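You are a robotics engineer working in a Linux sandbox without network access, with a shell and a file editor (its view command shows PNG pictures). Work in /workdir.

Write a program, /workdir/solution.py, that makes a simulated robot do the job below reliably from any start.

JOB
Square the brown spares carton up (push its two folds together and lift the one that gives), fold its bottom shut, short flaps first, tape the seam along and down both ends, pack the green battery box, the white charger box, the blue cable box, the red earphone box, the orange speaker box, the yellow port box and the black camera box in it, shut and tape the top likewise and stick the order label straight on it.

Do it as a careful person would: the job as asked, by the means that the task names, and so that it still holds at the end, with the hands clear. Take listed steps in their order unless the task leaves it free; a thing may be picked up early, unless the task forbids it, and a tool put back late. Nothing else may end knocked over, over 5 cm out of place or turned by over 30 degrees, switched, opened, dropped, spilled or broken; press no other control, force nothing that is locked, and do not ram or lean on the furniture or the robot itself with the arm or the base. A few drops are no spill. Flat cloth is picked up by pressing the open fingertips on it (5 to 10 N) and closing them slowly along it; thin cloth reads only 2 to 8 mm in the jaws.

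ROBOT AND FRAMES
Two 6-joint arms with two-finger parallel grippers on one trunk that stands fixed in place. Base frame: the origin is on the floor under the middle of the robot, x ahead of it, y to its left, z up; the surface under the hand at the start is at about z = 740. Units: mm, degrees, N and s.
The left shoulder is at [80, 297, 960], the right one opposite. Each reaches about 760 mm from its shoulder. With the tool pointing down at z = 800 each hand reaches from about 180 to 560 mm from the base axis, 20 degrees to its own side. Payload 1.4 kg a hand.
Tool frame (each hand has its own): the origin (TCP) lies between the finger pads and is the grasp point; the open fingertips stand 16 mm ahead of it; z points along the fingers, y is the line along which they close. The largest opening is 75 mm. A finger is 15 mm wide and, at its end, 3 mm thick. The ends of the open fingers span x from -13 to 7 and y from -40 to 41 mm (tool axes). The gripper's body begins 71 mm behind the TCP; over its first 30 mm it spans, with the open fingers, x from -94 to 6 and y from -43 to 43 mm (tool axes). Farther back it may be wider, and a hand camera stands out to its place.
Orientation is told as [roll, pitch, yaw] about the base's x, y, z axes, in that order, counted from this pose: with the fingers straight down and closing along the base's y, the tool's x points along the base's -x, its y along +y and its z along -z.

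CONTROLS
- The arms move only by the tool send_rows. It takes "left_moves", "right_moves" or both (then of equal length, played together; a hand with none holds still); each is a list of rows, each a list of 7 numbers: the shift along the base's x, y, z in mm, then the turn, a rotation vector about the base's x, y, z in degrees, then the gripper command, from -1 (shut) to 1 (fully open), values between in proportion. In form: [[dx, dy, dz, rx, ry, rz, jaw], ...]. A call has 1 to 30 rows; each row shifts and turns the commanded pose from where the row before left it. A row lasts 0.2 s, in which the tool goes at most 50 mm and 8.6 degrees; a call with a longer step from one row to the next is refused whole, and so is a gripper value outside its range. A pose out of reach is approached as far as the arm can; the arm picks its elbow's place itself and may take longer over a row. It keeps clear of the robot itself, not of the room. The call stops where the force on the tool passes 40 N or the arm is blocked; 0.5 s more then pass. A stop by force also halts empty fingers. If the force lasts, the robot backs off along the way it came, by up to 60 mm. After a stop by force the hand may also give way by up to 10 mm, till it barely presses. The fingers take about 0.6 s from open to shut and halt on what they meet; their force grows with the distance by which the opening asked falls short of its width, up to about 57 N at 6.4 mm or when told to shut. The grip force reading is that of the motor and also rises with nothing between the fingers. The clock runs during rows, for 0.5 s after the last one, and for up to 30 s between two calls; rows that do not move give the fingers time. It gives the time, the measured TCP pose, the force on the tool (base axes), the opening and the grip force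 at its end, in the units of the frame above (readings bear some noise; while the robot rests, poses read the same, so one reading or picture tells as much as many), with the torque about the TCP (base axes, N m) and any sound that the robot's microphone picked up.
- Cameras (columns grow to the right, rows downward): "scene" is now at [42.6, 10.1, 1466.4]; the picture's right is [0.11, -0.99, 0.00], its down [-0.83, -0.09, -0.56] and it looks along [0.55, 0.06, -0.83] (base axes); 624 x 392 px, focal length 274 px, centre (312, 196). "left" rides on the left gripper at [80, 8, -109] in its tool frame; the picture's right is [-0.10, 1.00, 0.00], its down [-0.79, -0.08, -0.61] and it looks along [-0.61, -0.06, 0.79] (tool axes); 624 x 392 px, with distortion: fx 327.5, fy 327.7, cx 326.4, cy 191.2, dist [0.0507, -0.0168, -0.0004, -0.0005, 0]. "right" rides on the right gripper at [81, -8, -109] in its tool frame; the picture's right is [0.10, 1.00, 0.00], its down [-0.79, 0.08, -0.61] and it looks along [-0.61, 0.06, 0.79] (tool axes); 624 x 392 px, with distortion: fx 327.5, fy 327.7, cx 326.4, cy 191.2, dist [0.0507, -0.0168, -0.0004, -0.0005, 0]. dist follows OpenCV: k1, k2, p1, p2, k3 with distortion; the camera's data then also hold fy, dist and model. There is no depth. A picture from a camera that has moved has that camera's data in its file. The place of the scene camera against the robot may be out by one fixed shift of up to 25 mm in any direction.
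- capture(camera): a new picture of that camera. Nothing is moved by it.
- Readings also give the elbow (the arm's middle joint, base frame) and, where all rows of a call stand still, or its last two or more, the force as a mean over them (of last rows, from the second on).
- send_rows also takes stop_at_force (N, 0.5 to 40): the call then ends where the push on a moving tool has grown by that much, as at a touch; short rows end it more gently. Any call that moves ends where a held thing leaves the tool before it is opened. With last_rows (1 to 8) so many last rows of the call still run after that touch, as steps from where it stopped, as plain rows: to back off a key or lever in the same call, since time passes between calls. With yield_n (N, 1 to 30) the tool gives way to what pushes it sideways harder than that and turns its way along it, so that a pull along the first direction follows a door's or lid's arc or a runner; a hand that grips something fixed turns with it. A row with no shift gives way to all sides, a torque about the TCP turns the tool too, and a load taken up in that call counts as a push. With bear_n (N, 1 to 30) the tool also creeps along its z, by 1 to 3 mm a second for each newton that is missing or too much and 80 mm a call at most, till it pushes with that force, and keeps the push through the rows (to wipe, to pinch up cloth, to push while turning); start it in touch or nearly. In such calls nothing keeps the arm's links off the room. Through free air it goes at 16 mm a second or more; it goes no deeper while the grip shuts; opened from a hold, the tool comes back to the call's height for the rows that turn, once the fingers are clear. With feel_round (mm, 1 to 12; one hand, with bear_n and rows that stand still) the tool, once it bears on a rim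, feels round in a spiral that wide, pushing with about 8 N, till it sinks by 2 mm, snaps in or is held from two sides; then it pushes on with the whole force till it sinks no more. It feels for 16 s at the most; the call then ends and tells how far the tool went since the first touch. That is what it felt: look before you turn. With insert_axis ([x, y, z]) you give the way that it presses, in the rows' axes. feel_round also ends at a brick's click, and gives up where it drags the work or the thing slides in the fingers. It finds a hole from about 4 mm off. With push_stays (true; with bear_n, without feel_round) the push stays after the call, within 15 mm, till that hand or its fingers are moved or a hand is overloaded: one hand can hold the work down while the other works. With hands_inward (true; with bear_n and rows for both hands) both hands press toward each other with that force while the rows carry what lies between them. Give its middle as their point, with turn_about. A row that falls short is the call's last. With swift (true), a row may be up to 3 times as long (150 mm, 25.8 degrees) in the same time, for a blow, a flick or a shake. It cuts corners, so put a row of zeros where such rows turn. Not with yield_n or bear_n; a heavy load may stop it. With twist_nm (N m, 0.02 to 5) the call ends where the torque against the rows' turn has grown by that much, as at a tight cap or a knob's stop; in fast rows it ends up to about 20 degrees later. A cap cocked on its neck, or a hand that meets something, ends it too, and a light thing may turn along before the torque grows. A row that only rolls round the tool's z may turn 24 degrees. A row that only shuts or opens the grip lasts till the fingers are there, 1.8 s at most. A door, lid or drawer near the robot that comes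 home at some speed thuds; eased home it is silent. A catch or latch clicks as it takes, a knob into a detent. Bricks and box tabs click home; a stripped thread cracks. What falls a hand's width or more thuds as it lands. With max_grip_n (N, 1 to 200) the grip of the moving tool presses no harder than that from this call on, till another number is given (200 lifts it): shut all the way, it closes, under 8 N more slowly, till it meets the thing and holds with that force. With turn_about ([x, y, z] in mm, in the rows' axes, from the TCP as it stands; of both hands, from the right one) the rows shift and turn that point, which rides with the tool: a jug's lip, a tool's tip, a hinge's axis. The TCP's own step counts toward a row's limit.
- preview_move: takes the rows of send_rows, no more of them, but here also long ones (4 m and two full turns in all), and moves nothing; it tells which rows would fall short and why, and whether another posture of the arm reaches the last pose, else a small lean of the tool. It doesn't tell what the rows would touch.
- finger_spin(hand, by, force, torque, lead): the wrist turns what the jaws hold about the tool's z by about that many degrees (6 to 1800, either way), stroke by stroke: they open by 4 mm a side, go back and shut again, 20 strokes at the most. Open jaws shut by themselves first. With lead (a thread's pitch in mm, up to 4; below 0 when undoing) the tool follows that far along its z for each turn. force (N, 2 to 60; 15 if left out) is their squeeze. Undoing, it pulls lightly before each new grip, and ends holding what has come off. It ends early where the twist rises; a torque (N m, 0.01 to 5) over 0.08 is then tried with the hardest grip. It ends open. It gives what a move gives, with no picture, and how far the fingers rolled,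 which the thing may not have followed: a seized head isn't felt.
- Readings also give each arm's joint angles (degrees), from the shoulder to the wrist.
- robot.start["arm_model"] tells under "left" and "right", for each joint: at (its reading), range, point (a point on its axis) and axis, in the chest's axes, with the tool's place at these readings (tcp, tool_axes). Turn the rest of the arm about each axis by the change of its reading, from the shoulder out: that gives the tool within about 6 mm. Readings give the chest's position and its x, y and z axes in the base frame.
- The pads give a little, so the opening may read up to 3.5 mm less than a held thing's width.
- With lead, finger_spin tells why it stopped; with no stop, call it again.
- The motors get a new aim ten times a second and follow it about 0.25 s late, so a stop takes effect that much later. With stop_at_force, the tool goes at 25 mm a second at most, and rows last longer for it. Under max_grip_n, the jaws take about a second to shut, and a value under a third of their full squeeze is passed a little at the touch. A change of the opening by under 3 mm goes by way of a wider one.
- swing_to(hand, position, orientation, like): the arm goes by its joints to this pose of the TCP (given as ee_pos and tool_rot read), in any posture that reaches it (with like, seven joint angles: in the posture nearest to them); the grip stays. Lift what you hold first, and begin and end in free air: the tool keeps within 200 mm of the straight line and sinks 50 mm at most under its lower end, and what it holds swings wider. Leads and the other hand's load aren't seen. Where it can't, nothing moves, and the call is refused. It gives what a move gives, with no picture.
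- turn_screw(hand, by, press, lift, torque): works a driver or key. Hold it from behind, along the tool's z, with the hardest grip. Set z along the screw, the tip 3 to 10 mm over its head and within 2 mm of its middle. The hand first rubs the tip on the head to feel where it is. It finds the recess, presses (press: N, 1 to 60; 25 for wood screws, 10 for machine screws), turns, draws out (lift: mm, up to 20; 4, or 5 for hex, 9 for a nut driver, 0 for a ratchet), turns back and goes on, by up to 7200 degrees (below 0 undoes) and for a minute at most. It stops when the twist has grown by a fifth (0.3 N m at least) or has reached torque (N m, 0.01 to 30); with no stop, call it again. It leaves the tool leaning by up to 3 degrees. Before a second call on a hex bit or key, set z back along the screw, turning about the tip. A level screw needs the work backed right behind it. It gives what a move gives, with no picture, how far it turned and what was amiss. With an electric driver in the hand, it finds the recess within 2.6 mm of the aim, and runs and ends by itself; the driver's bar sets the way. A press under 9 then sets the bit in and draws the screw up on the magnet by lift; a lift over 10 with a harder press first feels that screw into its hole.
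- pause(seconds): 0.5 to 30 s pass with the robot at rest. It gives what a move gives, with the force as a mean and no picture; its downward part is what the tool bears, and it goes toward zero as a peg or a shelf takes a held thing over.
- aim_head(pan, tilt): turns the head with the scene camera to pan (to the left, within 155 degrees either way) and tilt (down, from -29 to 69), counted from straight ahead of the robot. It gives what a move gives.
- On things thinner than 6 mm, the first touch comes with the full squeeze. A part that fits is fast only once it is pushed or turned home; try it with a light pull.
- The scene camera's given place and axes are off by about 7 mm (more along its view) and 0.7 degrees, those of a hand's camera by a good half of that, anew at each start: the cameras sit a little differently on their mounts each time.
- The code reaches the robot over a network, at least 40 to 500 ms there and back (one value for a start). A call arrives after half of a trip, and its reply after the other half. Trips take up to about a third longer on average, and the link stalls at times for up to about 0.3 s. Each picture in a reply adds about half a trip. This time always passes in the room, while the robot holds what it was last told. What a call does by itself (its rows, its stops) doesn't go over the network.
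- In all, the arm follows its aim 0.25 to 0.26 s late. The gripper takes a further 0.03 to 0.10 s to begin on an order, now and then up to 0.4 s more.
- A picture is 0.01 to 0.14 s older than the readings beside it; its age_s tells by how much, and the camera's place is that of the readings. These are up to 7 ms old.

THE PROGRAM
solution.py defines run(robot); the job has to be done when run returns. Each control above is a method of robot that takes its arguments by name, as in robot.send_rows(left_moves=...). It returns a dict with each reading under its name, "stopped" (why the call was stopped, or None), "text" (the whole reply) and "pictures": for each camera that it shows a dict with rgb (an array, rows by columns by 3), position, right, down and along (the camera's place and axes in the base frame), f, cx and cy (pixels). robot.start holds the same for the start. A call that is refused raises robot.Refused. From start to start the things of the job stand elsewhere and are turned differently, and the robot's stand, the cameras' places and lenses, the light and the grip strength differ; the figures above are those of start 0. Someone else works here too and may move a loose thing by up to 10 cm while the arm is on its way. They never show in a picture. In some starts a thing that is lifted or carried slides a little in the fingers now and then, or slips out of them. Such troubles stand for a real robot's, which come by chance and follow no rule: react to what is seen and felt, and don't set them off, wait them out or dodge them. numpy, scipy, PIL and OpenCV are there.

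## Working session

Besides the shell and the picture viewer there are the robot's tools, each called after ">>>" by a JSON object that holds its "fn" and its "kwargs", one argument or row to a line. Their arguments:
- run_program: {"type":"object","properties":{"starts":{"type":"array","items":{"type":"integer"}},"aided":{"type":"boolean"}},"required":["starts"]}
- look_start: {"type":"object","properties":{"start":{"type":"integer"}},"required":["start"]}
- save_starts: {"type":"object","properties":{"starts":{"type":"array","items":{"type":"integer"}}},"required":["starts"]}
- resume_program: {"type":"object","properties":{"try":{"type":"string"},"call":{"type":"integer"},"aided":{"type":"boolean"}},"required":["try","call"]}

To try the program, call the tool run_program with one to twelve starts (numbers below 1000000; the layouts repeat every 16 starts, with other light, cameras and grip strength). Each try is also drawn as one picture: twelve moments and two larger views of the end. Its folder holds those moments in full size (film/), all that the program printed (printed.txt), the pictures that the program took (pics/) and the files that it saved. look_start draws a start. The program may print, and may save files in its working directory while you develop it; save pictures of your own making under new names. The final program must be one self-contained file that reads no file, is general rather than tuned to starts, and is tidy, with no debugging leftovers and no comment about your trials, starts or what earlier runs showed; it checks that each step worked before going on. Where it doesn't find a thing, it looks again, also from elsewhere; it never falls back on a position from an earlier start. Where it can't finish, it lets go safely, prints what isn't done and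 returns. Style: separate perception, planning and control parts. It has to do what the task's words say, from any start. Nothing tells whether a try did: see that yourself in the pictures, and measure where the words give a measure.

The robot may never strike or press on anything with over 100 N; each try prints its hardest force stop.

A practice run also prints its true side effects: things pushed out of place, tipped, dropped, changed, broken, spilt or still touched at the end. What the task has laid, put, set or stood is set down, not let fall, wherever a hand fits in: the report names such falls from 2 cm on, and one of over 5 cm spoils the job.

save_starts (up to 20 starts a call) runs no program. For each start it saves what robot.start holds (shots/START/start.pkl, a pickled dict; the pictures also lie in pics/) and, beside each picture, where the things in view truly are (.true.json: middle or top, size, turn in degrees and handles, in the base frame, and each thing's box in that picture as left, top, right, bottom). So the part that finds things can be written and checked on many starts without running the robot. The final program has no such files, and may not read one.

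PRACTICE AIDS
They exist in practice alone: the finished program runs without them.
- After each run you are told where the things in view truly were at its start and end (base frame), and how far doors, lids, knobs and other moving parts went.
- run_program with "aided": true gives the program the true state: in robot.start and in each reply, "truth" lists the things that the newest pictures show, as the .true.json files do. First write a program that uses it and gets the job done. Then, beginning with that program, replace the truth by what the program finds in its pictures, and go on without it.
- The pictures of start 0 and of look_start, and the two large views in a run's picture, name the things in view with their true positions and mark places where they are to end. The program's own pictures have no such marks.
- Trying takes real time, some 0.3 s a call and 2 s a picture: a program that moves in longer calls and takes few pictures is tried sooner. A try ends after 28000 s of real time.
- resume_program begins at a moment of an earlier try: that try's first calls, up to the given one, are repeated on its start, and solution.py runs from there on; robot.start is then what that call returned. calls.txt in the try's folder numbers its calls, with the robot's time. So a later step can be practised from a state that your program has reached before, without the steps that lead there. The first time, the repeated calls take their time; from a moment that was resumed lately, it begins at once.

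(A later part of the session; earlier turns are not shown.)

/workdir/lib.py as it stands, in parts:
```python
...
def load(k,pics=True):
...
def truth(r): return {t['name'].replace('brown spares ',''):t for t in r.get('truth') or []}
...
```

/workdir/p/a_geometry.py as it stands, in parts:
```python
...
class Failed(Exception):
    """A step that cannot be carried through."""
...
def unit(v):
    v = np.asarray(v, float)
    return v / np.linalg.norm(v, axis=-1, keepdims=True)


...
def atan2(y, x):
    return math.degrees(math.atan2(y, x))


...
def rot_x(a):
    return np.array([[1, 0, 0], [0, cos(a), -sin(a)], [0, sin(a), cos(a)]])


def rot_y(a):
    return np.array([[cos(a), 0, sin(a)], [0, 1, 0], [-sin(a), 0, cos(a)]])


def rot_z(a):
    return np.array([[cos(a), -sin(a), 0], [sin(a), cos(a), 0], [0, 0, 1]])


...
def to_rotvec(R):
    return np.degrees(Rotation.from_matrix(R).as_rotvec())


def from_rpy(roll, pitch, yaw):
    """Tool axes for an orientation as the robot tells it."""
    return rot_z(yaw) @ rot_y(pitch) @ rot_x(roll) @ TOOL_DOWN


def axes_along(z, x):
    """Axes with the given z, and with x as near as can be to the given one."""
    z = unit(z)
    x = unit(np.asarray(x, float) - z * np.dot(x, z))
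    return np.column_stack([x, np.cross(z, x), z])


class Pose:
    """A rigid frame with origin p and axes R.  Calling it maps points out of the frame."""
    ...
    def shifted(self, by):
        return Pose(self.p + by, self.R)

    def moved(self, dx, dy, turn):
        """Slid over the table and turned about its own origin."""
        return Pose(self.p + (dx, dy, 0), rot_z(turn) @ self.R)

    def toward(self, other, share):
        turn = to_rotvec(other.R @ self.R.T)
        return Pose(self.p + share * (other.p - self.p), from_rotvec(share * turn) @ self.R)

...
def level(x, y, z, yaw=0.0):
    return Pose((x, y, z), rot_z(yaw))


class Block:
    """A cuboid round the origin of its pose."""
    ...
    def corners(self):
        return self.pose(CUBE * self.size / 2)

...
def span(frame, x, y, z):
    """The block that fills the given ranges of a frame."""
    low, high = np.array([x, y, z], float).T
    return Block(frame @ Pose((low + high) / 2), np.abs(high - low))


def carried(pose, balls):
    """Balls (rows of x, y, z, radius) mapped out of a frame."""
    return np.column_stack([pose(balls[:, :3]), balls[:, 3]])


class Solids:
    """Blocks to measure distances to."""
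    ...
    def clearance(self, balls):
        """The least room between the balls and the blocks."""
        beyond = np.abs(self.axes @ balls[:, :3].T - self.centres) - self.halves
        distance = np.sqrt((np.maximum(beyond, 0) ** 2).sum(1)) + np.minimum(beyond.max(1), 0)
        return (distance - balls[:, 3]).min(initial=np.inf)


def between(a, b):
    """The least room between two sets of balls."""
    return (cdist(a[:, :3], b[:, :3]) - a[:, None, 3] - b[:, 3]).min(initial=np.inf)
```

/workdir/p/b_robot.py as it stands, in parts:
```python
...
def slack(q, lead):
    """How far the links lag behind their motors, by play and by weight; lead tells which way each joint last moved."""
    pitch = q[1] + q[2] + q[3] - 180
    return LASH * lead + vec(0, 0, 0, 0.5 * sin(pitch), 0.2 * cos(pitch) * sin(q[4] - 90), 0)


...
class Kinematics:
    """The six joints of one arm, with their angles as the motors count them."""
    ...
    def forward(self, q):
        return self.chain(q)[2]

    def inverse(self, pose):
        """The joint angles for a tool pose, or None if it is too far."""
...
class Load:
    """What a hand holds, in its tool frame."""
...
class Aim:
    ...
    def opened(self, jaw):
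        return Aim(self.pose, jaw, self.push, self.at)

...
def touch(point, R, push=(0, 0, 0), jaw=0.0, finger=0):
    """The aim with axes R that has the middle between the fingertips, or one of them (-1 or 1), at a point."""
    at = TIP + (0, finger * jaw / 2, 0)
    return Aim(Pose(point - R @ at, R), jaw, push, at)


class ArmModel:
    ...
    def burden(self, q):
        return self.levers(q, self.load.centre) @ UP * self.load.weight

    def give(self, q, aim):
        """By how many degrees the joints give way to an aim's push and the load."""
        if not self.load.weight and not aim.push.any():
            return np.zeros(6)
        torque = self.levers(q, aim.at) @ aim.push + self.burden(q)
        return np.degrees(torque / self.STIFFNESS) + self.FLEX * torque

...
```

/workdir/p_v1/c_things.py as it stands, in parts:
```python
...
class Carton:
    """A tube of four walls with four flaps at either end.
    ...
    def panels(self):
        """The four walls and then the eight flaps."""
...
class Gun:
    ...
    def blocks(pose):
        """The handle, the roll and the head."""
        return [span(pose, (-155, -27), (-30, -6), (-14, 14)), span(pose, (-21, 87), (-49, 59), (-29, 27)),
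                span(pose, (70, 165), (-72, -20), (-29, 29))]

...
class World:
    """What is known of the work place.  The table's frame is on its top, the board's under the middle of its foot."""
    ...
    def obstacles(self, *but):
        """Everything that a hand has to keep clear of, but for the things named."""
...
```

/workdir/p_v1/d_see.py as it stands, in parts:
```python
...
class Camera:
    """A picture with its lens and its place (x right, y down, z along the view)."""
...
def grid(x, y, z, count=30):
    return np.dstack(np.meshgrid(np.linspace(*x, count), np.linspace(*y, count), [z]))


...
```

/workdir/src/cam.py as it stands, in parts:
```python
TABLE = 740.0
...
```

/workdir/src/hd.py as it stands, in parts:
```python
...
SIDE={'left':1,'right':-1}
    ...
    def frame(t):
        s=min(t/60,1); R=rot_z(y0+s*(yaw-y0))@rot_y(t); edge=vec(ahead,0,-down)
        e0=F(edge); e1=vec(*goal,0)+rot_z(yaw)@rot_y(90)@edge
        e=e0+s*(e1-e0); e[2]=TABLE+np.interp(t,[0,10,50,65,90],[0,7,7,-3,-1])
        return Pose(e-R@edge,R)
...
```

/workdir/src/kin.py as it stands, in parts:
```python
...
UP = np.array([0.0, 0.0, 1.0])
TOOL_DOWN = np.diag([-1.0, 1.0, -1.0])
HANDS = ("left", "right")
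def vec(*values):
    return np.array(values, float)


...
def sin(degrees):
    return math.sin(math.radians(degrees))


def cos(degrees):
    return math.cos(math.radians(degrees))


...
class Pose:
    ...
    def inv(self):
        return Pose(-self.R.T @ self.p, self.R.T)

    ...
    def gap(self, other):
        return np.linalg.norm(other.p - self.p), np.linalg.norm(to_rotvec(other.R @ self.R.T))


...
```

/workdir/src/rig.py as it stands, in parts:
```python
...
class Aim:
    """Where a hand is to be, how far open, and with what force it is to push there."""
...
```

```bash
cd /workdir; cat > p/f_moves.py <<'E'
# ======================================================================================================
# Planning: the shapes of the hands' moves
#
# Each function gives one aim.  Its first arguments are the planner's to choose, and the last ones tell
# how far the move has got.
# ======================================================================================================

def viewing(roll, pitch, yaw, distance, target):
    """With a target in the part of the hand's picture that the fingers leave free."""
    R = from_rpy(roll, pitch, yaw)
    return Aim(Pose(target - R @ (EYE + unit((-0.42, 0, 0.9)) * distance), R), OPEN)


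def resting(hand):
    """Out of the way, and watching the place of work."""
    return viewing(0, -37, -66 * SIDE[hand], 570, vec(440, 0, 850))


CAGE = 48.0


def rising_fold(corner):
    """Where the fold that gives is at a corner angle, and the direction from there to the other fold."""
    fold = vec(0, -Carton.LONG / 2 - Carton.WIDE * cos(corner), Carton.CARD + Carton.WIDE * sin(corner))
    return fold, unit(vec(0, Carton.LONG / 2, Carton.CARD) - fold)


def bracing(pitch, ground, corner, force=0.0, gap=0.0, high=0.0):
    """The left fingertips against the fold that stays down: on the table, or so high on the wall above it."""
    R = ground.R @ from_rpy(-np.interp(corner, (40, 60, 95), (20, 30, 38)), pitch, 0)
    inset = high * cos(corner) / sin(corner) if corner > 45 else 0.0
    push = -force * rising_fold(corner)[1] * (1, 1, 0) - UP * (0.0 if high else 1.5)
    return touch(ground((0, Carton.LONG / 2 + 5 + gap - inset, high)), R, ground.R @ push)


def caging(pitch, lean, ground, corner, force=0.0, down=0.0, gap=0.0, high=0.0):
    """The open right hand over the fold that gives, with its outer finger behind that fold."""
    fold, inward = rising_fold(corner)
    lean = np.interp(corner, (12, 30, 90, 140), (lean, 24, 24, 14))
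    depth = np.interp(corner, (0, 30), (4, CAGE * sin(lean) - 4))
    out = max((Carton.CARD - depth * cos(corner)) / sin(corner), -0.4 * depth) if corner > 30 else -2.0
    return touch(ground(fold + (0, -out - gap, high - depth)), ground.R @ from_rpy(lean, pitch, 0),
                 ground.R @ inward * force - UP * down, CAGE, -1)


def pinching(hand, lean, first, last, frame, turned=0.0, force=0.0, gap=0.0):
    """Fingertips on a short wall.  They turn with the carton from their first pitch on, but not beyond the last."""
    side = SIDE[hand]
    R = frame.R @ from_rpy(-side * lean, min(first, last - turned), 0)
    return touch(frame((0, side * (Carton.LONG / 2 + 5.5 + gap), 20)), R, force * (0.06 * UP - side * frame.R[:, 1]))


def tumbling(carton, goal):
    """The carton's frames, each with its turn, as it goes over its far edge and on to a place."""
    start = carton.frame(0)
    reach = start.inv()(np.vstack(carton.parts()))
    edge = vec(reach[reach[:, 2] < reach[:, 2].min() + 15, 0].max(), 0, TABLE - start.p[2])
    frames = []
    for turned in range(0, 91, 10):
        share = min(turned / 60, 1)
        at = start(edge) + share * (goal - vec(edge[2], 0, 0) * -1 - start(edge))
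        at[2] = TABLE + np.interp(turned, (0, 10, 50, 65, 90), (0, 7, 7, -3, -1))
        R = rot_z(start.yaw * (1 - share)) @ rot_y(turned)
        frames.append((Pose(at - R @ edge, R), turned))
    return frames


def swivelling(carton, goal):
    """The carton's frames as it is lifted and turned about the vertical, till its long walls face the robot."""
    start = carton.lid(-45).moved(0, 0, 90).shifted(-UP * Carton.LID)
    end = level(*goal[:2], start.p[2])
    return [(start.toward(end, share).shifted(UP * lift), 0)
            for share, lift in ((0, 0), (0, 6), (0.2, 6), (0.4, 6), (0.6, 6), (0.8, 6), (1, 6), (1, -1))]


def folding(hinge, R, radius, angle, force=0.0, gap=0.0):
    """Fingertips on the outside of a flap.  The hinge's frame is level, with y outward."""
    outward = hinge.R @ (0, cos(angle), sin(angle))
    return touch(hinge((0, -radius * sin(angle), radius * cos(angle))) + outward * gap, R, -force * outward)


def folding_short(hand, tilt, lid, *state):
    """On the short flap at the hand's own side.  The lid's x points to the right."""
    side = SIDE[hand]
    hinge = lid @ level(-side * Carton.LONG / 2, 0, -2 * Carton.CARD, 90 * side)
    return folding(hinge, lid.R @ rot_x(tilt) @ from_rpy(0, -22, 90 - 90 * side), 63, *state)


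SHORT_FOLD = ((0, 0, 50), (0, 0, 25), (20, 1, 16), (40, 2, 11), (65, 3, 8), (90, 3, 6), (110, 3, 8), (130, 3, 10), (147, 3, 11))
SHORT_RELEASE = ((120, 1, 9), (90, 0, 8), (60, 0, 30), (35, 0, 50))


def folding_long(hand, lean, pitch, lid, angle, *state):
    """On the long flap at the hand's own side.  The lid's x points away from the robot."""
    side = SIDE[hand]
    hinge = lid @ level(HOLD_AT, side * Carton.WIDE / 2, -Carton.CARD, 90 - 90 * side)
    radius = 66 if hand == "left" else np.interp(angle, (40, 90), (62, 50))
    return folding(hinge, lid.R @ from_rpy(-side * lean, pitch, 0), radius, angle, *state)


HOLD_AT, STRADDLE = -50.0, 38.0


def straddling(pitch, lid, jaw, lean, force):
    """The left hand with one fingertip on its own long flap, and the other one opening out over the seam."""
    return touch(lid((HOLD_AT, 21, 0.5)), lid.R @ from_rpy(-lean, pitch, 0), -UP * force, jaw, 1)


def steadying(lean, pitch, lid, down=0.0, along=0.0):
    """The left fingertips on the lid, beside the way of the tape."""
    return touch(lid((10, 60, 3)), lid.R @ from_rpy(-lean, pitch, 0), lid.R @ (along, 0, -down))


def gripping_flap(side, pitch, lid, high=0.0, jaw=0.0):
    """The jaws over the edge of a long flap that stands up."""
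    return Aim(lid @ Pose((0, side * (Carton.WIDE + Carton.CARD) / 2, Carton.FLAP - 15 + high), from_rpy(0, pitch, 0)), jaw)


def gun_grasp(pitch, turn):
    """The tool's pose in the gun's frame.  Taping needs the turn of 180, which has the camera over the roll."""
    return Pose((-50, -18, -3), from_rpy(0, -pitch, 0) @ rot_z(turn))


def taping(grasp, lid, along, high, lean, push_along=0.0, push_up=0.0):
    """The gun upright over the seam, leaning toward the robot, with its roller's axle at a place in the lid's frame."""
    R = lid.R @ axes_along((0, -1, 0), (sin(lean), 0, -cos(lean)))
    gun = Pose(lid((along, 0, high)) - R @ Gun.ROLLER, R)
    return Aim(gun @ grasp, 0.0, lid.R @ (push_along, 0, push_up), grasp.inv()(Gun.ROLLER))


TAPE_APPROACH = ((165, 54, 22), (160, -51, 15), (143, -51, 15))
TAPE_STICK = ((136, -51, 15, -2), (136, -51, 15, -4), (136, -51, 15, -5))
TAPE_UP = ((136, -8, 18, -5), (136, 0, 20, -2), (135, 8, 21, -1), (128, 15, 22, 0, -1), (115, 15, 22, 0, -3), (82, 12, 22, 0, -6))
TAPE_ALONG = ((60, 12, 26, -1, -6), (-100, 12, 38, -1, -6))
TAPE_ROUND = ((-116, 12, 41, -1, -3), (-127, 12, 43, -1, -1), (-140, 8, 45, -1, 0), (-144, -12, 47, 0, -0.5))
TAPE_DOWN = ((-136, -16, 47, 2), (-136, -16, 47, 4), (-136, -58, 47, 5, -1))
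TAPE_CUT = tuple((-136, -58, lean, 5) for lean in (41, 36, 31, 26, 20))
TAPE_LEAVE = ((-138, -58, 30), (-160, -58, 25), (-165, 50, 25))


def box_grasp(box, turn, pitch):
    """The tool's pose in a box's frame."""
    half = box.size[2] / 2
    high = max(half - 17, 3 + 8 * sin(abs(pitch)) - half)
    return touch(rot_z(turn) @ (7 * sin(pitch), 0, high), from_rpy(0, -pitch, turn)).pose


def box_width(box, grasp):
    """How wide a box is for the fingers."""
    along, across = np.abs(grasp.R[:2, 1])
    return min((box.size[0] + 16 * across) / max(along, 1e-6), (box.size[1] + 16 * along) / max(across, 1e-6))


def reaching(box, grasp, room=26.0):
    """The aims over a box and round it."""
    aim = Aim(box.pose @ grasp, min(box_width(box, grasp) + room, OPEN))
    return [aim.shifted(UP * 40 - aim.pose.R[:, 2] * 30), aim]


def lowering(box, grasp, lid):
    """The way of a held box into the open carton: down the middle, and then over to its place."""
    aim = Aim(box.pose @ grasp, box_width(box, grasp))
    along, across, high = lid.inv()(box.pose.p)
    inward = lid.R @ (-0.14 * along, -0.55 * across, 0)
    over = Carton.FLAP + 25 + box.size[2] / 2 - high
    return [aim.shifted(inward + UP * over), aim.shifted(inward + UP * 55), aim.shifted(UP * 40), aim.shifted(UP * 10), aim]


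def sliding(R, box, force=0.0, high=0.0):
    """Fingertips on top of a box, to draw it over the table."""
    return touch(box.pose.p + UP * (box.size[2] / 2 + 3 + high), R, -UP * force)


def holding_label(skew, label, dip, high=0.0, along=0.0, back=0.0, jaw=0.0):
    """The jaws, nearly level, round the near end of the label."""
    R = label.R @ rot_y(dip) @ rot_z(skew) @ from_rpy(0, -90, 0) @ rot_z(-90)
    return touch(label((along - 41, -14, high)) - R[:, 2] * back, R, jaw=jaw)


LABEL_APPROACH = ((15, 70, 0, 50, 26), (15, -5, 0, 50, 26), (15, -2, 0, 0, 26))
LABEL_LIFT = ((15, 6), (15, 30), (8, 110, -30))
LABEL_LAY = ((5, 90), (10, 55, 12), (15, 40, 9), (22, 25, 4))
LABEL_LEAVE = ((30, 18, 3, 0, 14), (30, 18, 3, 25, 14), (30, 30, 3, 45, 14))


def dabbing(lean, pitch, label, along, across, high=0.0, force=0.0):
    """The left fingertips on the label."""
    return touch(label((along, across, 3 + high)), label.R @ from_rpy(-lean, pitch, 0), -UP * force)


E
cat > p/g_plan.py <<'E'
# ======================================================================================================
# Planning: choosing postures, places and routes
# ======================================================================================================

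def gun_load(grasp):
    return Load(Gun.WEIGHT, grasp.inv()(Gun.MASS_CENTRE), Gun.blocks(grasp.inv()))


def box_load(box, grasp):
    return Load(0.6, grasp.inv().p, [box.at(grasp.inv())])


def best_of(choices, rate, enough=9.0):
    """The first choice that rates high enough, or else the best one; and its rating."""
    best = (None, -np.inf)
    for choice in choices:
        rating = rate(choice)
        if rating > best[1]:
            best = (choice, rating)
        if rating >= enough:
            break
    return best


class Planner:
    """Chooses how each move is made, so that the joints reach and nothing is hit."""

    # For each box, in the order of packing: its place across the carton, and what it goes on.
    STOWAGE = {"green": (30, "end"), "blue": (-35, "end"), "red": (32, "floor"), "white": (-32, "floor"),
               "yellow": (32, "red"), "orange": (-32, "white"), "black": (32, "yellow")}
    ROUTE_ROOM = 25.0

    def __init__(self, world, arms):
        self.world, self.arms = world, arms

    # ---- rating

    def judge(self, touched=(), ignored=(), extra=()):
        """A function that tells how much room (mm) or joint travel (degrees), whichever is less, aims leave a hand.

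        The fingers may touch the table and the things named in touched.
        """
        for_fingers = Solids(self.world.obstacles("table", *touched, *ignored) + list(extra))
        for_body = Solids(self.world.obstacles(*ignored) + list(extra))

        def ease(hand, aims, load=Load()):
            kin = self.arms[hand].kin
            postures = [kin.inverse(aim.pose) for aim in aims]
            margin = min(kin.margin(q) for q in postures) - 1
            if margin < 0:
                return margin - 20
            balls = [np.vstack([kin.balls(q, aim.jaw), carried(aim.pose, load.balls)]) for q, aim in zip(postures, aims)]
            return min(margin, for_fingers.clearance(np.vstack([b[:FINGER_BALLS] for b in balls])),
                       for_body.clearance(np.vstack([b[FINGER_BALLS:] for b in balls])))
        return ease

    def choose(self, hand, move, choices, states, ease=None):
        """A move with its first arguments bound to the choice that suits all of the states."""
        ease = ease or self.judge(ignored=["carton"])
        choice, rating = best_of(choices, lambda choice: ease(hand, [move(*choice, *state) for state in states]))
        trace("choose", hand, getattr(move, "func", move).__name__, choice, rating)
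        if rating < 0:
            raise Failed(f"the {hand} hand has no room for its move")
        return partial(move, *choice)

    # ---- routes

    def route(self, hand, start, goal, jaw, other):
        """Postures that lead a hand from one posture to an aim, clear of the things and of the other arm's balls."""
        arm = self.arms[hand]
        end = arm.kin.inverse(goal.pose)
        if arm.kin.margin(end) < -2:
            raise Failed(f"the {hand} hand cannot reach {goal.pose.p.round()}")
        solids = Solids(self.world.obstacles())

        def room(q):
            balls = arm.balls(q, jaw)
            return min(solids.clearance(balls), between(balls, other) - 10)

        first, last = room(start) - 3, room(end) - 3

        def spare(path):
            worst = 0.0
            for index in sorted(range(1, len(path) - 1), key=lambda index: index % 4):
                worst = min(worst, room(path[index]) - min(self.ROUTE_ROOM, first + 3 * index, last + 3 * (len(path) - 1 - index)))
                if worst < -20:
                    break
            return worst

        path, rating = best_of((self.spaced(arm.kin, [start, *vias, end]) for vias in self.detours(hand, start, end)), spare, -1.0)
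        if rating < -1: trace("route", hand, rating)
        if rating < -15:
            raise Failed(f"the {hand} hand finds no clear way to {goal.pose.p.round()}")
        return path

    def detours(self, hand, start, end):
        """Lists of postures to go by, the plainest first."""
        kin = self.arms[hand].kin

        def raised(q, by):
            above = kin.inverse(kin.forward(q).shifted(UP * by))
            return above if kin.margin(above) > 2 else np.clip(q - vec(0, by / 12, by / 8, 0, 0, 0), kin.LOW + 25 * np.eye(6)[2], kin.HIGH)

        yield []
        for by in (60, 130, 220):
            yield from ([raised((start + end) / 2, by)], [raised(start, by)], [raised(end, by)], [raised(start, by), raised(end, by)])
        rest = kin.inverse(resting(hand).pose)
        for by in (60, 150):
            yield [raised(start, by), rest, raised(end, by)]
        chance = np.random.default_rng(0)
        for _ in range(60):
            yield [np.clip(raised(q, 80) + chance.normal(size=6) * (20, 10, 15, 25, 25, 20), kin.LOW + 25, kin.HIGH - 5) for q in (start, end)]

    @staticmethod
    def spaced(kin, corners):
        """Postures along straight lines between the given ones, half a row apart at full speed."""
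        path = [corners[0]]
        for a, b in zip(corners, corners[1:]):
            poses = [kin.forward(q) for q in np.linspace(a, b, 4)]
            far, turn = np.max([one.gap(two) for one, two in zip(poses, poses[1:])], axis=0) * 3
            path += list(np.linspace(a, b, 2 + int(max(far / 22, turn / 3.9, np.abs(b - a).max() / 4)))[1:])
        return np.array(path)

    def apart(self, paths):
        """Whether both arms can go their ways at the same time."""
        return all(between(*[self.arms[hand].balls(path[round(share * (len(path) - 1))], OPEN) for hand, path in paths.items()]) > 30
                   for share in np.linspace(0.05, 0.95, 14))

    # ---- looking

    def view(self, hand, target, distance):
        heading = self.heading(hand, target)
        choices = [(0, pitch, heading + turn) for pitch in (15, 5, -5, -15, -25, -35) for turn in (0, -40, 40)]
        return self.choose(hand, viewing, choices, [(distance, target)], lambda *way: self.judge()(*way) / 2)(distance, target)

    def calibration_views(self, hand):
        """Views of the flat carton from postures that differ widely in every joint."""
        side, ease, views = SIDE[hand], self.judge(), []
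        for roll, pitch, yaw, distance, aside in ((-35, 10, 0, 340, 60), (-50, 30, 50, 360, 0), (-10, -20, 55, 300, 80),
                                                  (10, 50, 90, 300, 80), (25, 40, -110, 300, 80), (10, -20, -110, 300, 80)):
            target = self.world.carton.pose.p + (0, side * aside, 0)
            nudges = sorted(itertools.product((0, -12, 12), (0, -12, 12), (0, -15, 15)), key=np.count_nonzero)
            view, rating = best_of((viewing(side * roll + a, pitch + b, side * yaw + c, distance, target) for a, b, c in nudges),
                                   lambda aim: ease(hand, [aim, aim.shifted(-UP * 25)]), 5.0)
            if rating > 1:
                views.append(view)
        return views

    def heading(self, hand, point):
        return atan2(*(point - self.arms[hand].kin.base)[1::-1])

    # ---- the carton

    def work_place(self):
        """The level frame on the table where the carton is worked on, with x along the seam as it is taped."""
        table = self.world.table.p
        x, y = max(420, table[0] - World.TABLE_SIZE[0] / 2 + 140), np.clip(table[1] + 110, -70, -20)
        ease = self.judge(ignored=["carton", "gun", *Box.SIZES])

        def rate(place):
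            return min(self.tape_grasp(place.shifted(UP * high), ease)[1] for high in (2 * Carton.LID, 2 * Carton.LID + Carton.FLAP))
        place, rating = best_of((level(x, y, TABLE, heading) for heading in (-28, -33, -23, -38, -18)), rate)
        trace("work", place.p, place.yaw, rating)
        return place

    def squaring(self, ground):
        """The frame between the two places where the folds are pushed, how far it then shifts, and both hands' moves."""
        ease = self.judge(ignored=["carton"])
        shift = np.clip(ground.p[1] + 20, 0, 70)

        def rated(along):
            first = ground @ Pose((along, 0, 0))
            last = first @ Pose((0, -shift, 0))
            left = best_of((-10, -25, -35, -45), lambda pitch: ease("left", [
                bracing(pitch, first, 2, 0, 8, 50), bracing(pitch, first, 2, 0, 5), bracing(pitch, first, 2, 0, -25),
                bracing(pitch, last, 95, 0, 0, 20)]))
            right = best_of(itertools.product((-20, -32, -42), (24, 18, 12)), lambda choice: ease("right", [
                caging(*choice, first, 2, 0, 0, 12, 60), caging(*choice, first, 2, 0, 0, 12), caging(*choice, first, 60),
                caging(*choice, last, 95), caging(*choice, last, 140)]))
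            return min(left[1], right[1]), first, last, partial(bracing, left[0]), partial(caging, *right[0])
        plan, rating = best_of(map(rated, (0, -25, 25)), lambda plan: plan[0], 6.0)
        trace("squaring", plan[3].args, plan[4].args, ground.inv()(plan[1].p), shift, rating)
        if rating < 0:
            raise Failed("the hands have no room at the carton's folds")
        return plan[1:]

    def pinches(self, frames):
        """For each hand, how it pinches the carton through its frames."""
        if frames[-1][1]:
            pitches = sorted(itertools.product(range(-80, -39, 5), range(-25, 11, 5)), key=lambda pair: pair[0] - pair[1])
            choices = [(lean, *pair) for pair in pitches for lean in (37, 30)]
        else:
            choices = [(lean, pitch, pitch) for lean in (37, 28, 22) for pitch in (-20, -35, -5, -50, 10, -65, 25, -80)]
        states = [(*frames[0], 0, 35), *frames[::3], (*frames[-1], 0, 35)]
        ease = self.judge(ignored=["carton"])
        return {hand: self.choose(hand, partial(pinching, hand), choices, states, lambda *way: ease(*way) * 1.5) for hand in HANDS}

    def short_folds(self, lid):
        states = [(lid, *state) for state in SHORT_FOLD[::2] + SHORT_RELEASE[-1:]]
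        return {hand: self.choose(hand, partial(folding_short, hand), [(12,), (17,), (22,), (27,)], states) for hand in HANDS}

    def long_folds(self, lid):
        states = [(lid, 0, 0, 40), (lid, 40), (lid, 90)]
        choices = {"left": [(25, -40), (25, -48)], "right": [(45, -10), (45, -22), (45, 5), (38, -30)]}
        return {hand: self.choose(hand, partial(folding_long, hand), choices[hand], states) for hand in HANDS}

    def flap_grip(self, lids):
        states = [(lids[0], 45, 50), *[(lid,) for lid in lids], (lids[-1], 45, 50)]
        return self.choose("left", gripping_flap, [(side, pitch) for pitch in (-20, -10, -30, -40) for side in (-1, 1)], states)

    def steady(self, lid):
        return partial(self.choose("left", steadying, [(38, -20), (38, -32), (38, -44)], [(lid,)]), lid)

    # ---- the gun and the label

    def tape_grasp(self, lid, ease=None):
        """The grasp on the gun that suits a stroke over a lid, and its rating."""
        ease = ease or self.judge(ignored=["carton", "gun"])
        states = TAPE_APPROACH[:2] + (TAPE_UP[-1], TAPE_ALONG[-1], TAPE_ROUND[-1], TAPE_DOWN[-1]) + TAPE_LEAVE[1:]
        return best_of((gun_grasp(pitch, 180) for pitch in (20, 12, 5)),
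                       lambda grasp: ease("right", [taping(grasp, lid, *state) for state in states], gun_load(grasp)), 6.0)

    def carry_grasp(self, places, ease=None):
        """The grasp that takes the gun from one lying place to another, and its rating."""
        ease = ease or self.judge(ignored=["gun"])
        return best_of((gun_grasp(pitch, 0) for pitch in (32, 40)), lambda grasp: ease("right", [
            Aim((place @ grasp).shifted(UP * high), 48) for place in places for high in (0, 70)]))

    def gun_parking(self, work):
        """Where the gun can lie, turned so that it can be taken for taping, and out of the way of all else."""
        home, table = self.world.gun, self.world.table
        ease = self.judge(ignored=["gun", "carton", *Box.SIZES], extra=[Block(work, (250, 180, 540))])
        zones = Solids(self.work_zones(work) + [span(self.world.feeder, (-170, 100), (-70, 70), (-80, 0))] + self.world.room())
        boxes = Solids(self.world.boxes.values())

        def rate(place):
            balls = np.vstack([block.balls for block in Gun.blocks(place)])
            room = min(zones.clearance(balls) - 5, (World.TABLE_SIZE[:2] / 2 - np.abs(table.inv()(balls[:, :3])[:, :2])).min())
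            if room < 0:
                return room - 50
            taken = [Aim((place @ gun_grasp(pitch, 180)).shifted(UP * high), 48) for pitch in (20, 5) for high in (0, 90)]
            rating = min(room, ease("right", taken), self.carry_grasp([home, place], ease)[1])
            return rating if boxes.clearance(balls) > 20 else min(rating, 4.0)

        places = [level(x, home.p[1] + dy, home.p[2], yaw) for x in range(380, 521, 20) for dy in range(-60, 101, 20) for yaw in (80, 65, 95)]
        place, rating = best_of(sorted(places, key=lambda place: abs(place.p[0] - 450) + abs(place.p[1] + 390) / 2), rate)
        trace("parking", place.p, place.yaw, rating)
        if rating < 0:
            raise Failed("there is no room to lay the gun ready")
        return place

    def label_moves(self, lid):
        """Where the label goes on the lid, how the right hand holds it and how the left presses it."""
        label, ease = self.world.feeder, self.judge(touched=["feeder", "carton"])

        def rate(choice):
            place, skew = choice
            return ease("right", [holding_label(skew, label, *state) for state in LABEL_APPROACH + LABEL_LIFT]
                        + [holding_label(skew, place, *state) for state in LABEL_LAY + LABEL_LEAVE])
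        places = [lid @ Pose((along, -42, 0)) for along in (25, 45, 0)]
        (place, skew), rating = best_of(itertools.product(places, (30, 38, 45, 22)), rate)
        trace("label", lid.inv()(place.p), skew, rating)
        if rating < 0:
            raise Failed("the label cannot be brought to the carton")
        dab = self.choose("left", dabbing, [(35, -25), (35, -40), (25, -50)], [(place, 45, 60, 60), (place, 45, -25), (place, -45, -25)])
        return place, partial(holding_label, skew), partial(dab, place)

    # ---- the boxes

    @staticmethod
    def work_zones(work):
        """The room on the table that the carton and the gun sweep at the place of work."""
        turning = [Block(level(*work.p, yaw), (265, 195, 200)) for yaw in np.linspace(-90, work.yaw, 5)]
        return turning + [Block(level(*work.p), (290, 265, 200)), Block(work, (380, 70, 200))]

    @staticmethod
    def squaring_zones(ground, work):
        """The room that the fingers need beside the flat carton, and the carton on its way to the place of work."""
        sweep = [Block(ground.toward(level(*work.p), share), (285, 260, 200)) for share in (0.3, 0.6)]
        return sweep + [span(ground, (-45, 35), (-340, 165), (0, 100))]

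    def stowed(self, name, hand, lid, packed):
        """A box in its place in the upright carton, whose lid's x points to the right."""
        across, under = self.STOWAGE[name]
        box = Box(name, lid @ Pose((73 * SIDE[hand] if under == "end" else 0, across, -Carton.HIGH - Carton.CARD + Carton.LINING)))
        while under in packed:
            box.pose.p[2] += Box.SIZES[under][2]
            under = self.STOWAGE[under][1]
        return box.at(box.pose.shifted(UP * box.size[2] / 2))

    def packing(self, box, carton, packed=tuple(Box.SIZES)):
        """The hand, the grasp and the place in the upright carton for a box, or None if it cannot be taken as it lies."""
        lid = carton.lid(-90)
        ease = self.judge(ignored=["carton", box.name], extra=carton.panels())
        at_end = self.STOWAGE[box.name][1] == "end"

        def choices():
            for hand in sorted(HANDS, key=lambda hand: -SIDE[hand] * box.pose.p[1]):
                place = self.stowed(box.name, hand, lid, packed)
                for pitch, turn in itertools.product((35, 30, 40) if at_end else (0, 6, -6), (0, 180)):
                    yield hand, box_grasp(box, turn, pitch), place.at(place.pose.moved(0, 0, turn + 90 - 90 * SIDE[hand]))

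        def rate(choice):
            hand, grasp, place = choice
            taking = ease(hand, reaching(box, grasp))
            return taking if taking < 0 else min(taking, ease(hand, lowering(place, grasp, lid)) + 3)
        plan, rating = best_of(choices(), rate, 7.0)
        return plan if rating > 3 else None

    def restaging(self, box, carton, zones):
        """The hand, the grasp and a place outside the zones from where a box can be packed, or None."""
        ease = self.judge(ignored=[box.name])
        grasps = [(hand, box_grasp(box, turn + skew, pitch)) for skews in ((0,), (-14, 14), (-27, 27))
                  for pitch in (0, 15, 28, 38, 47) for skew in skews for turn in (0, 180, 90, 270) for hand in HANDS]
        usable = ((hand, grasp) for hand, grasp in grasps
                  if box_width(box, grasp) < OPEN - 9 and ease(hand, reaching(box, grasp)) > 2)
        for hand, grasp in itertools.islice(usable, 4):
            for spot in self.free_spots(box, hand, zones)[:40]:
                for turn in (0, -35, 35, -70, 70):
                    place = box.at(level(*spot, self.heading(hand, spot) + turn - atan2(-grasp.R[0, 1], grasp.R[1, 1])))
                    if ease(hand, reaching(place, grasp, 16)) > 4 and self.packing(place, carton):
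                        return hand, grasp, place
        return None

    def free_spots(self, box, hand, zones):
        """Places on the table with room for a box, the handiest first."""
        radius = np.linalg.norm(box.size[:2]) / 2
        x, y = World.TABLE_SIZE[:2] / 2 - radius
        spots = self.world.table(grid((-x, x), (-y, y), box.size[2] / 2, 36).reshape(-1, 3))
        away = np.linalg.norm((spots - self.arms[hand].kin.base)[:, :2], axis=1)
        things, zones = Solids(self.world.obstacles("table", box.name)), Solids(zones)
        rated = []
        for spot, far in zip(spots[away < 580], away[away < 580]):
            ball = np.array([(*spot, radius)])
            room = things.clearance(ball)
            if room > 15 and zones.clearance(ball) > 5:
                rated.append((abs(far - 400) - 4 * min(room, 55), tuple(spot)))
        return [vec(*spot) for _, spot in sorted(rated)]

    def slide(self, box):
        """The hand, its move and the place to which a box that is too far to be taken can be drawn."""
        ease, things = self.judge(ignored=[box.name]), Solids(self.world.obstacles("table", box.name))
        hand = min(HANDS, key=lambda hand: np.linalg.norm(box.pose.p - self.arms[hand].kin.base))
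        heading = self.heading(hand, box.pose.p)
        least = min(things.clearance(box.balls) - 1, 12)
        pulls = sorted(itertools.product(range(30, 151, 20), range(-60, 61, 15)), key=lambda pull: -pull[0] * cos(pull[1]))
        for far, turn in pulls:
            way = [box.at(box.pose.shifted(rot_z(heading + turn) @ (-far * share, 0, 0))) for share in np.linspace(0, 1, 6)]
            if min(things.clearance(stage.balls) for stage in way) > least:
                choices = [(from_rpy(0, -pitch, heading) @ rot_z(spin),) for pitch in (25, 35, 45, 52, 58) for spin in (90, -90)]
                return hand, self.choose(hand, sliding, choices, [(box, 0, 45), (box,), (way[-1],)], ease), way[-1]
        raise Failed(f"the {box.name} box can be neither taken nor drawn nearer")

    def retreat(self, hand, aim):
        """The short straight move that frees a hand best."""
        back, outward, ease = -aim.pose.R[:, 2], vec(0, SIDE[hand], 0), self.judge()
        ways = [aim.shifted(unit(way) * far) for far in (60, 130, 210) for way in (back + UP * 0.5, UP, UP + outward)]
        return best_of(ways, lambda way: ease(hand, [way], self.arms[hand].load), 15.0)[0]


E
cat > p/h_control.py <<'E'
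# ======================================================================================================
# Control
# ======================================================================================================

class Stopped(Failed):
    """The robot has ended a move by itself."""


class Arm(ArmModel):
    """Turns aims into commands that allow for the arm's errors, its friction and its softness."""

    FRICTION = vec(0.42, 1.12, 1.0, 1.0, 1.1, 0.97)
    DROOP = vec(0, 0.18, 0.1, 0, 0, 0)

    def __init__(self, hand, start):
        super().__init__(hand)
        self.nominal = Kinematics(hand)
        self.read(start)
        self.mount = self.read_pose.inv() @ Camera(start["pictures"][hand]).pose
        self.restart(self.width)

    def read(self, readings):
        self.joints = np.delete(np.array(readings[self.hand + "_joint angles"], float), 2)
        self.read_pose = Pose(readings[self.hand + "_ee_pos"], from_rpy(*readings[self.hand + "_tool_rot"]))
        self.width = readings[self.hand + "_gripper_width"]

    def restart(self, jaw):
        """Go on from the measured pose, as the robot does after a stop."""
        self.command, self.sent, self.wanted, self.lead = self.read_pose, self.joints, self.joints, np.zeros(6)
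        self.aim = Aim(self.kin.forward(self.wanted), jaw)

    def correct(self, errors):
        self.errors, self.kin = errors, Kinematics(self.hand, errors)
        self.aim = Aim(self.kin.forward(self.wanted), self.aim.jaw)

    @property
    def torque(self):
        """What the joints exert beyond the arm's own weight and friction."""
        return np.radians(self.sent - self.joints - self.lead * self.FRICTION + self.DROOP) * self.STIFFNESS

    @property
    def angles(self):
        return self.joints - slack(self.joints, self.lead) - self.FLEX * self.torque

    @property
    def pose(self):
        return self.kin.forward(self.angles)

    @property
    def miss(self):
        """From where the working point should be to where it is."""
        return self.pose(self.aim.at) - self.aim.pose(self.aim.at)

    def push(self):
        """The force that the hand exerts at its working point."""
        trust = 1 / (np.radians(self.FRICTION) * self.STIFFNESS)
        levers = self.levers(self.angles, self.aim.at)
        return np.linalg.lstsq(levers * trust[:, None], (self.torque - self.burden(self.angles)) * trust, rcond=None)[0]

    def lacking(self, direction):
        """The further force along a direction that would bring the working point to its aim."""
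        levers = self.levers(self.angles, self.aim.at) @ direction
        return -self.miss @ direction / np.sum(1000 * levers ** 2 / self.STIFFNESS)

    def step_to(self, aim):
        """The shift and the turn of the command that lead on to an aim."""
        q = self.kin.inverse(aim.pose)
        if self.kin.margin(q) < -6:
            raise Failed(f"the {self.hand} hand cannot reach {aim.pose.p.round()}")
        self.lead = np.clip(self.lead + (q - self.wanted) / 0.25, -1, 1)
        self.wanted, self.aim = q, aim
        q = q + slack(q, self.lead) + self.lead * self.FRICTION - self.DROOP + self.give(q, aim)
        self.sent = np.clip(q, self.kin.LOW + vec(1, 1, 17, 0.5, 1, 1), self.kin.HIGH - 0.5)
        before, self.command = self.command, self.nominal.forward(self.sent)
        return np.r_[self.command.p - before.p, to_rotvec(self.command.R @ before.R.T)]


class Rig:
    """Both arms."""

    ROW_TIME, ROWS, ROW_SHIFT, ROW_TURN = 0.2, 30, 49.0, 8.4

    def __init__(self, robot):
        self.robot, self.heard = robot, ""
        self.arms = {hand: Arm(hand, robot.start) for hand in HANDS}
        self.adrift = set()

    def take(self, reply):
        self.heard += str(reply.get("heard", ""))
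        for arm in self.arms.values():
            arm.read(reply)
        return reply

    def play(self, tracks, **options):
        """Play one aim a row for each hand in tracks."""
        for hand, track in tracks.items():
            kin = self.arms[hand].kin
            if min(kin.margin(kin.inverse(aim.pose)) for aim in track) < -6:
                raise Failed(f"a move of the {hand} hand leads out of its reach")
        rows = {hand: [] for hand in tracks}
        for aims in zip(*tracks.values()):
            steps = [self.arms[hand].step_to(aim) for hand, aim in zip(tracks, aims)]
            parts = 1 + int(max(max(np.linalg.norm(s[:3]) / self.ROW_SHIFT, np.linalg.norm(s[3:]) / self.ROW_TURN) for s in steps))
            for hand, aim, step in zip(tracks, aims, steps):
                rows[hand] += [[*map(float, step / parts), float(np.clip(2 * aim.jaw / OPEN - 1, -1, 1))]] * parts
        self.heard = ""
        for first in range(0, max(map(len, rows.values())), self.ROWS):
            reply = self.take(self.robot.send_rows(**{hand + "_moves": rows[hand][first:first + self.ROWS] for hand in rows}, **options))
            short = [hand for hand in tracks if f"{hand} hand out of reach" in reply["text"]]
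            if reply["stopped"] or short:
                for hand in tracks:
                    self.arms[hand].restart((rows[hand][first:first + self.ROWS][-1][6] + 1) * OPEN / 2)
                    self.adrift.add(hand)
                raise Stopped(reply["stopped"] or f"the {short[0]} hand fell short of its way")

    def move(self, speed=120.0, turn=36.0, rest=0, grip=None, **ways):
        """Lead hands through their aims on straight lines, in step with each other, and rest for some rows."""
        ways = {hand: [way] if isinstance(way, Aim) else list(way) for hand, way in ways.items()}
        tracks = {hand: [self.arms[hand].aim] for hand in ways}
        for index in range(max(map(len, ways.values()))):
            legs = {hand: (tracks[hand][-1], way[min(index, len(way) - 1)]) for hand, way in ways.items()}
            gaps = [a.pose.gap(b.pose) for a, b in legs.values()]
            count = 1 + int(max(max(far / speed, angle / turn) for far, angle in gaps) / self.ROW_TIME)
            for hand, (a, b) in legs.items():
                tracks[hand] += [a.toward(b, (k + 1) / count) for k in range(count)]
        self.play({hand: track[1:] + track[-1:] * rest for hand, track in tracks.items()}, **({"max_grip_n": grip} if grip else {}))

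    def follow(self, paths, jaws, rest=1):
        """Lead hands along paths of postures, easing in and out."""
        length = max(len(path) for path in paths.values()) - 1
        count = math.ceil(length / 2) + 2
        pace = np.minimum(np.minimum(np.arange(count) + 1.5, np.arange(count)[::-1] + 0.8), 3)
        tracks = {}
        for hand, path in paths.items():
            places = np.cumsum(pace) / pace.sum() * (len(path) - 1)
            postures = np.column_stack([np.interp(places, np.arange(len(path)), joint) for joint in path.T])
            tracks[hand] = [Aim(self.arms[hand].kin.forward(q), jaws[hand]) for q in postures]
        self.play({hand: track + track[-1:] * rest for hand, track in tracks.items()})

    def jaws(self, hand, opening, grip=None):
        """Open or shut a hand where it is.  Returns the opening that it comes to."""
        self.move(rest=3, grip=grip, **{hand: self.arms[hand].aim.opened(opening)})
        return self.arms[hand].width

    def pause(self, seconds):
        self.take(self.robot.pause(seconds=seconds))

    def anchor(self, hand):
        """After a stop, make the robot's commanded pose the same as the one reckoned here.  The hand must be in free air."""
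        if hand in self.adrift:
            arm = self.arms[hand]
            orientation = Rotation.from_matrix(arm.command.R @ TOOL_DOWN).as_euler("xyz", degrees=True)
            self.take(self.robot.swing_to(hand=hand, position=arm.command.p.tolist(), orientation=orientation.tolist(),
                                          like=np.insert(arm.sent, 2, 0).tolist()))
            self.adrift.remove(hand)

    def aim_head(self, pan, tilt):
        self.take(self.robot.aim_head(pan=pan, tilt=tilt))

    def picture(self, camera):
        return self.robot.capture(camera=camera)["pictures"][camera]


E
python3 - <<'E'
from lib import *
for run in (30,33):
  T={}
  for n,fn,kw,r in load(run,False): T.update(truth(r))
for k,t in T.items():
    if 'inside' in k or 'goal' in k or 'flap' in k and 'left' in k or k=='carton' or 'tape' in k: print(t)
E
```

```text
{'name': 'brown spares carton', 'centre': [288.0, -26.0, 876.0], 'size': [240.0, 101.0, 4.0], 'yaw': -27.0, 'tilt': 90, 'foot_top_z': [826.0, 927.0]}
{'name': 'brown spares carton inside', 'top': [327.0, 52.0, 921.0], 'size': [228.0, 158.0], 'yaw': -27.0}
{'name': 'brown spares carton left bottom flap', 'centre': [259.0, 85.0, 922.0], 'handles': [[303.0, 92.0, 921.0]], 'moves': 'turns', 'axis': [0.49, 0.87, 0.0], 'pivot': [222.0, 106.0, 923.0], 'now': 91.9, 'shut_open': [90.0, 0.0]}
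{'name': 'red tape gun', 'centre': [442.0, -325.0, 769.0], 'size': [307.0, 125.0, 58.0], 'yaw': 79.0, 'tilt': 0, 'foot_top_z': [740.0, 798.0], 'handles': [[440.0, -420.0, 769.0]]}
```

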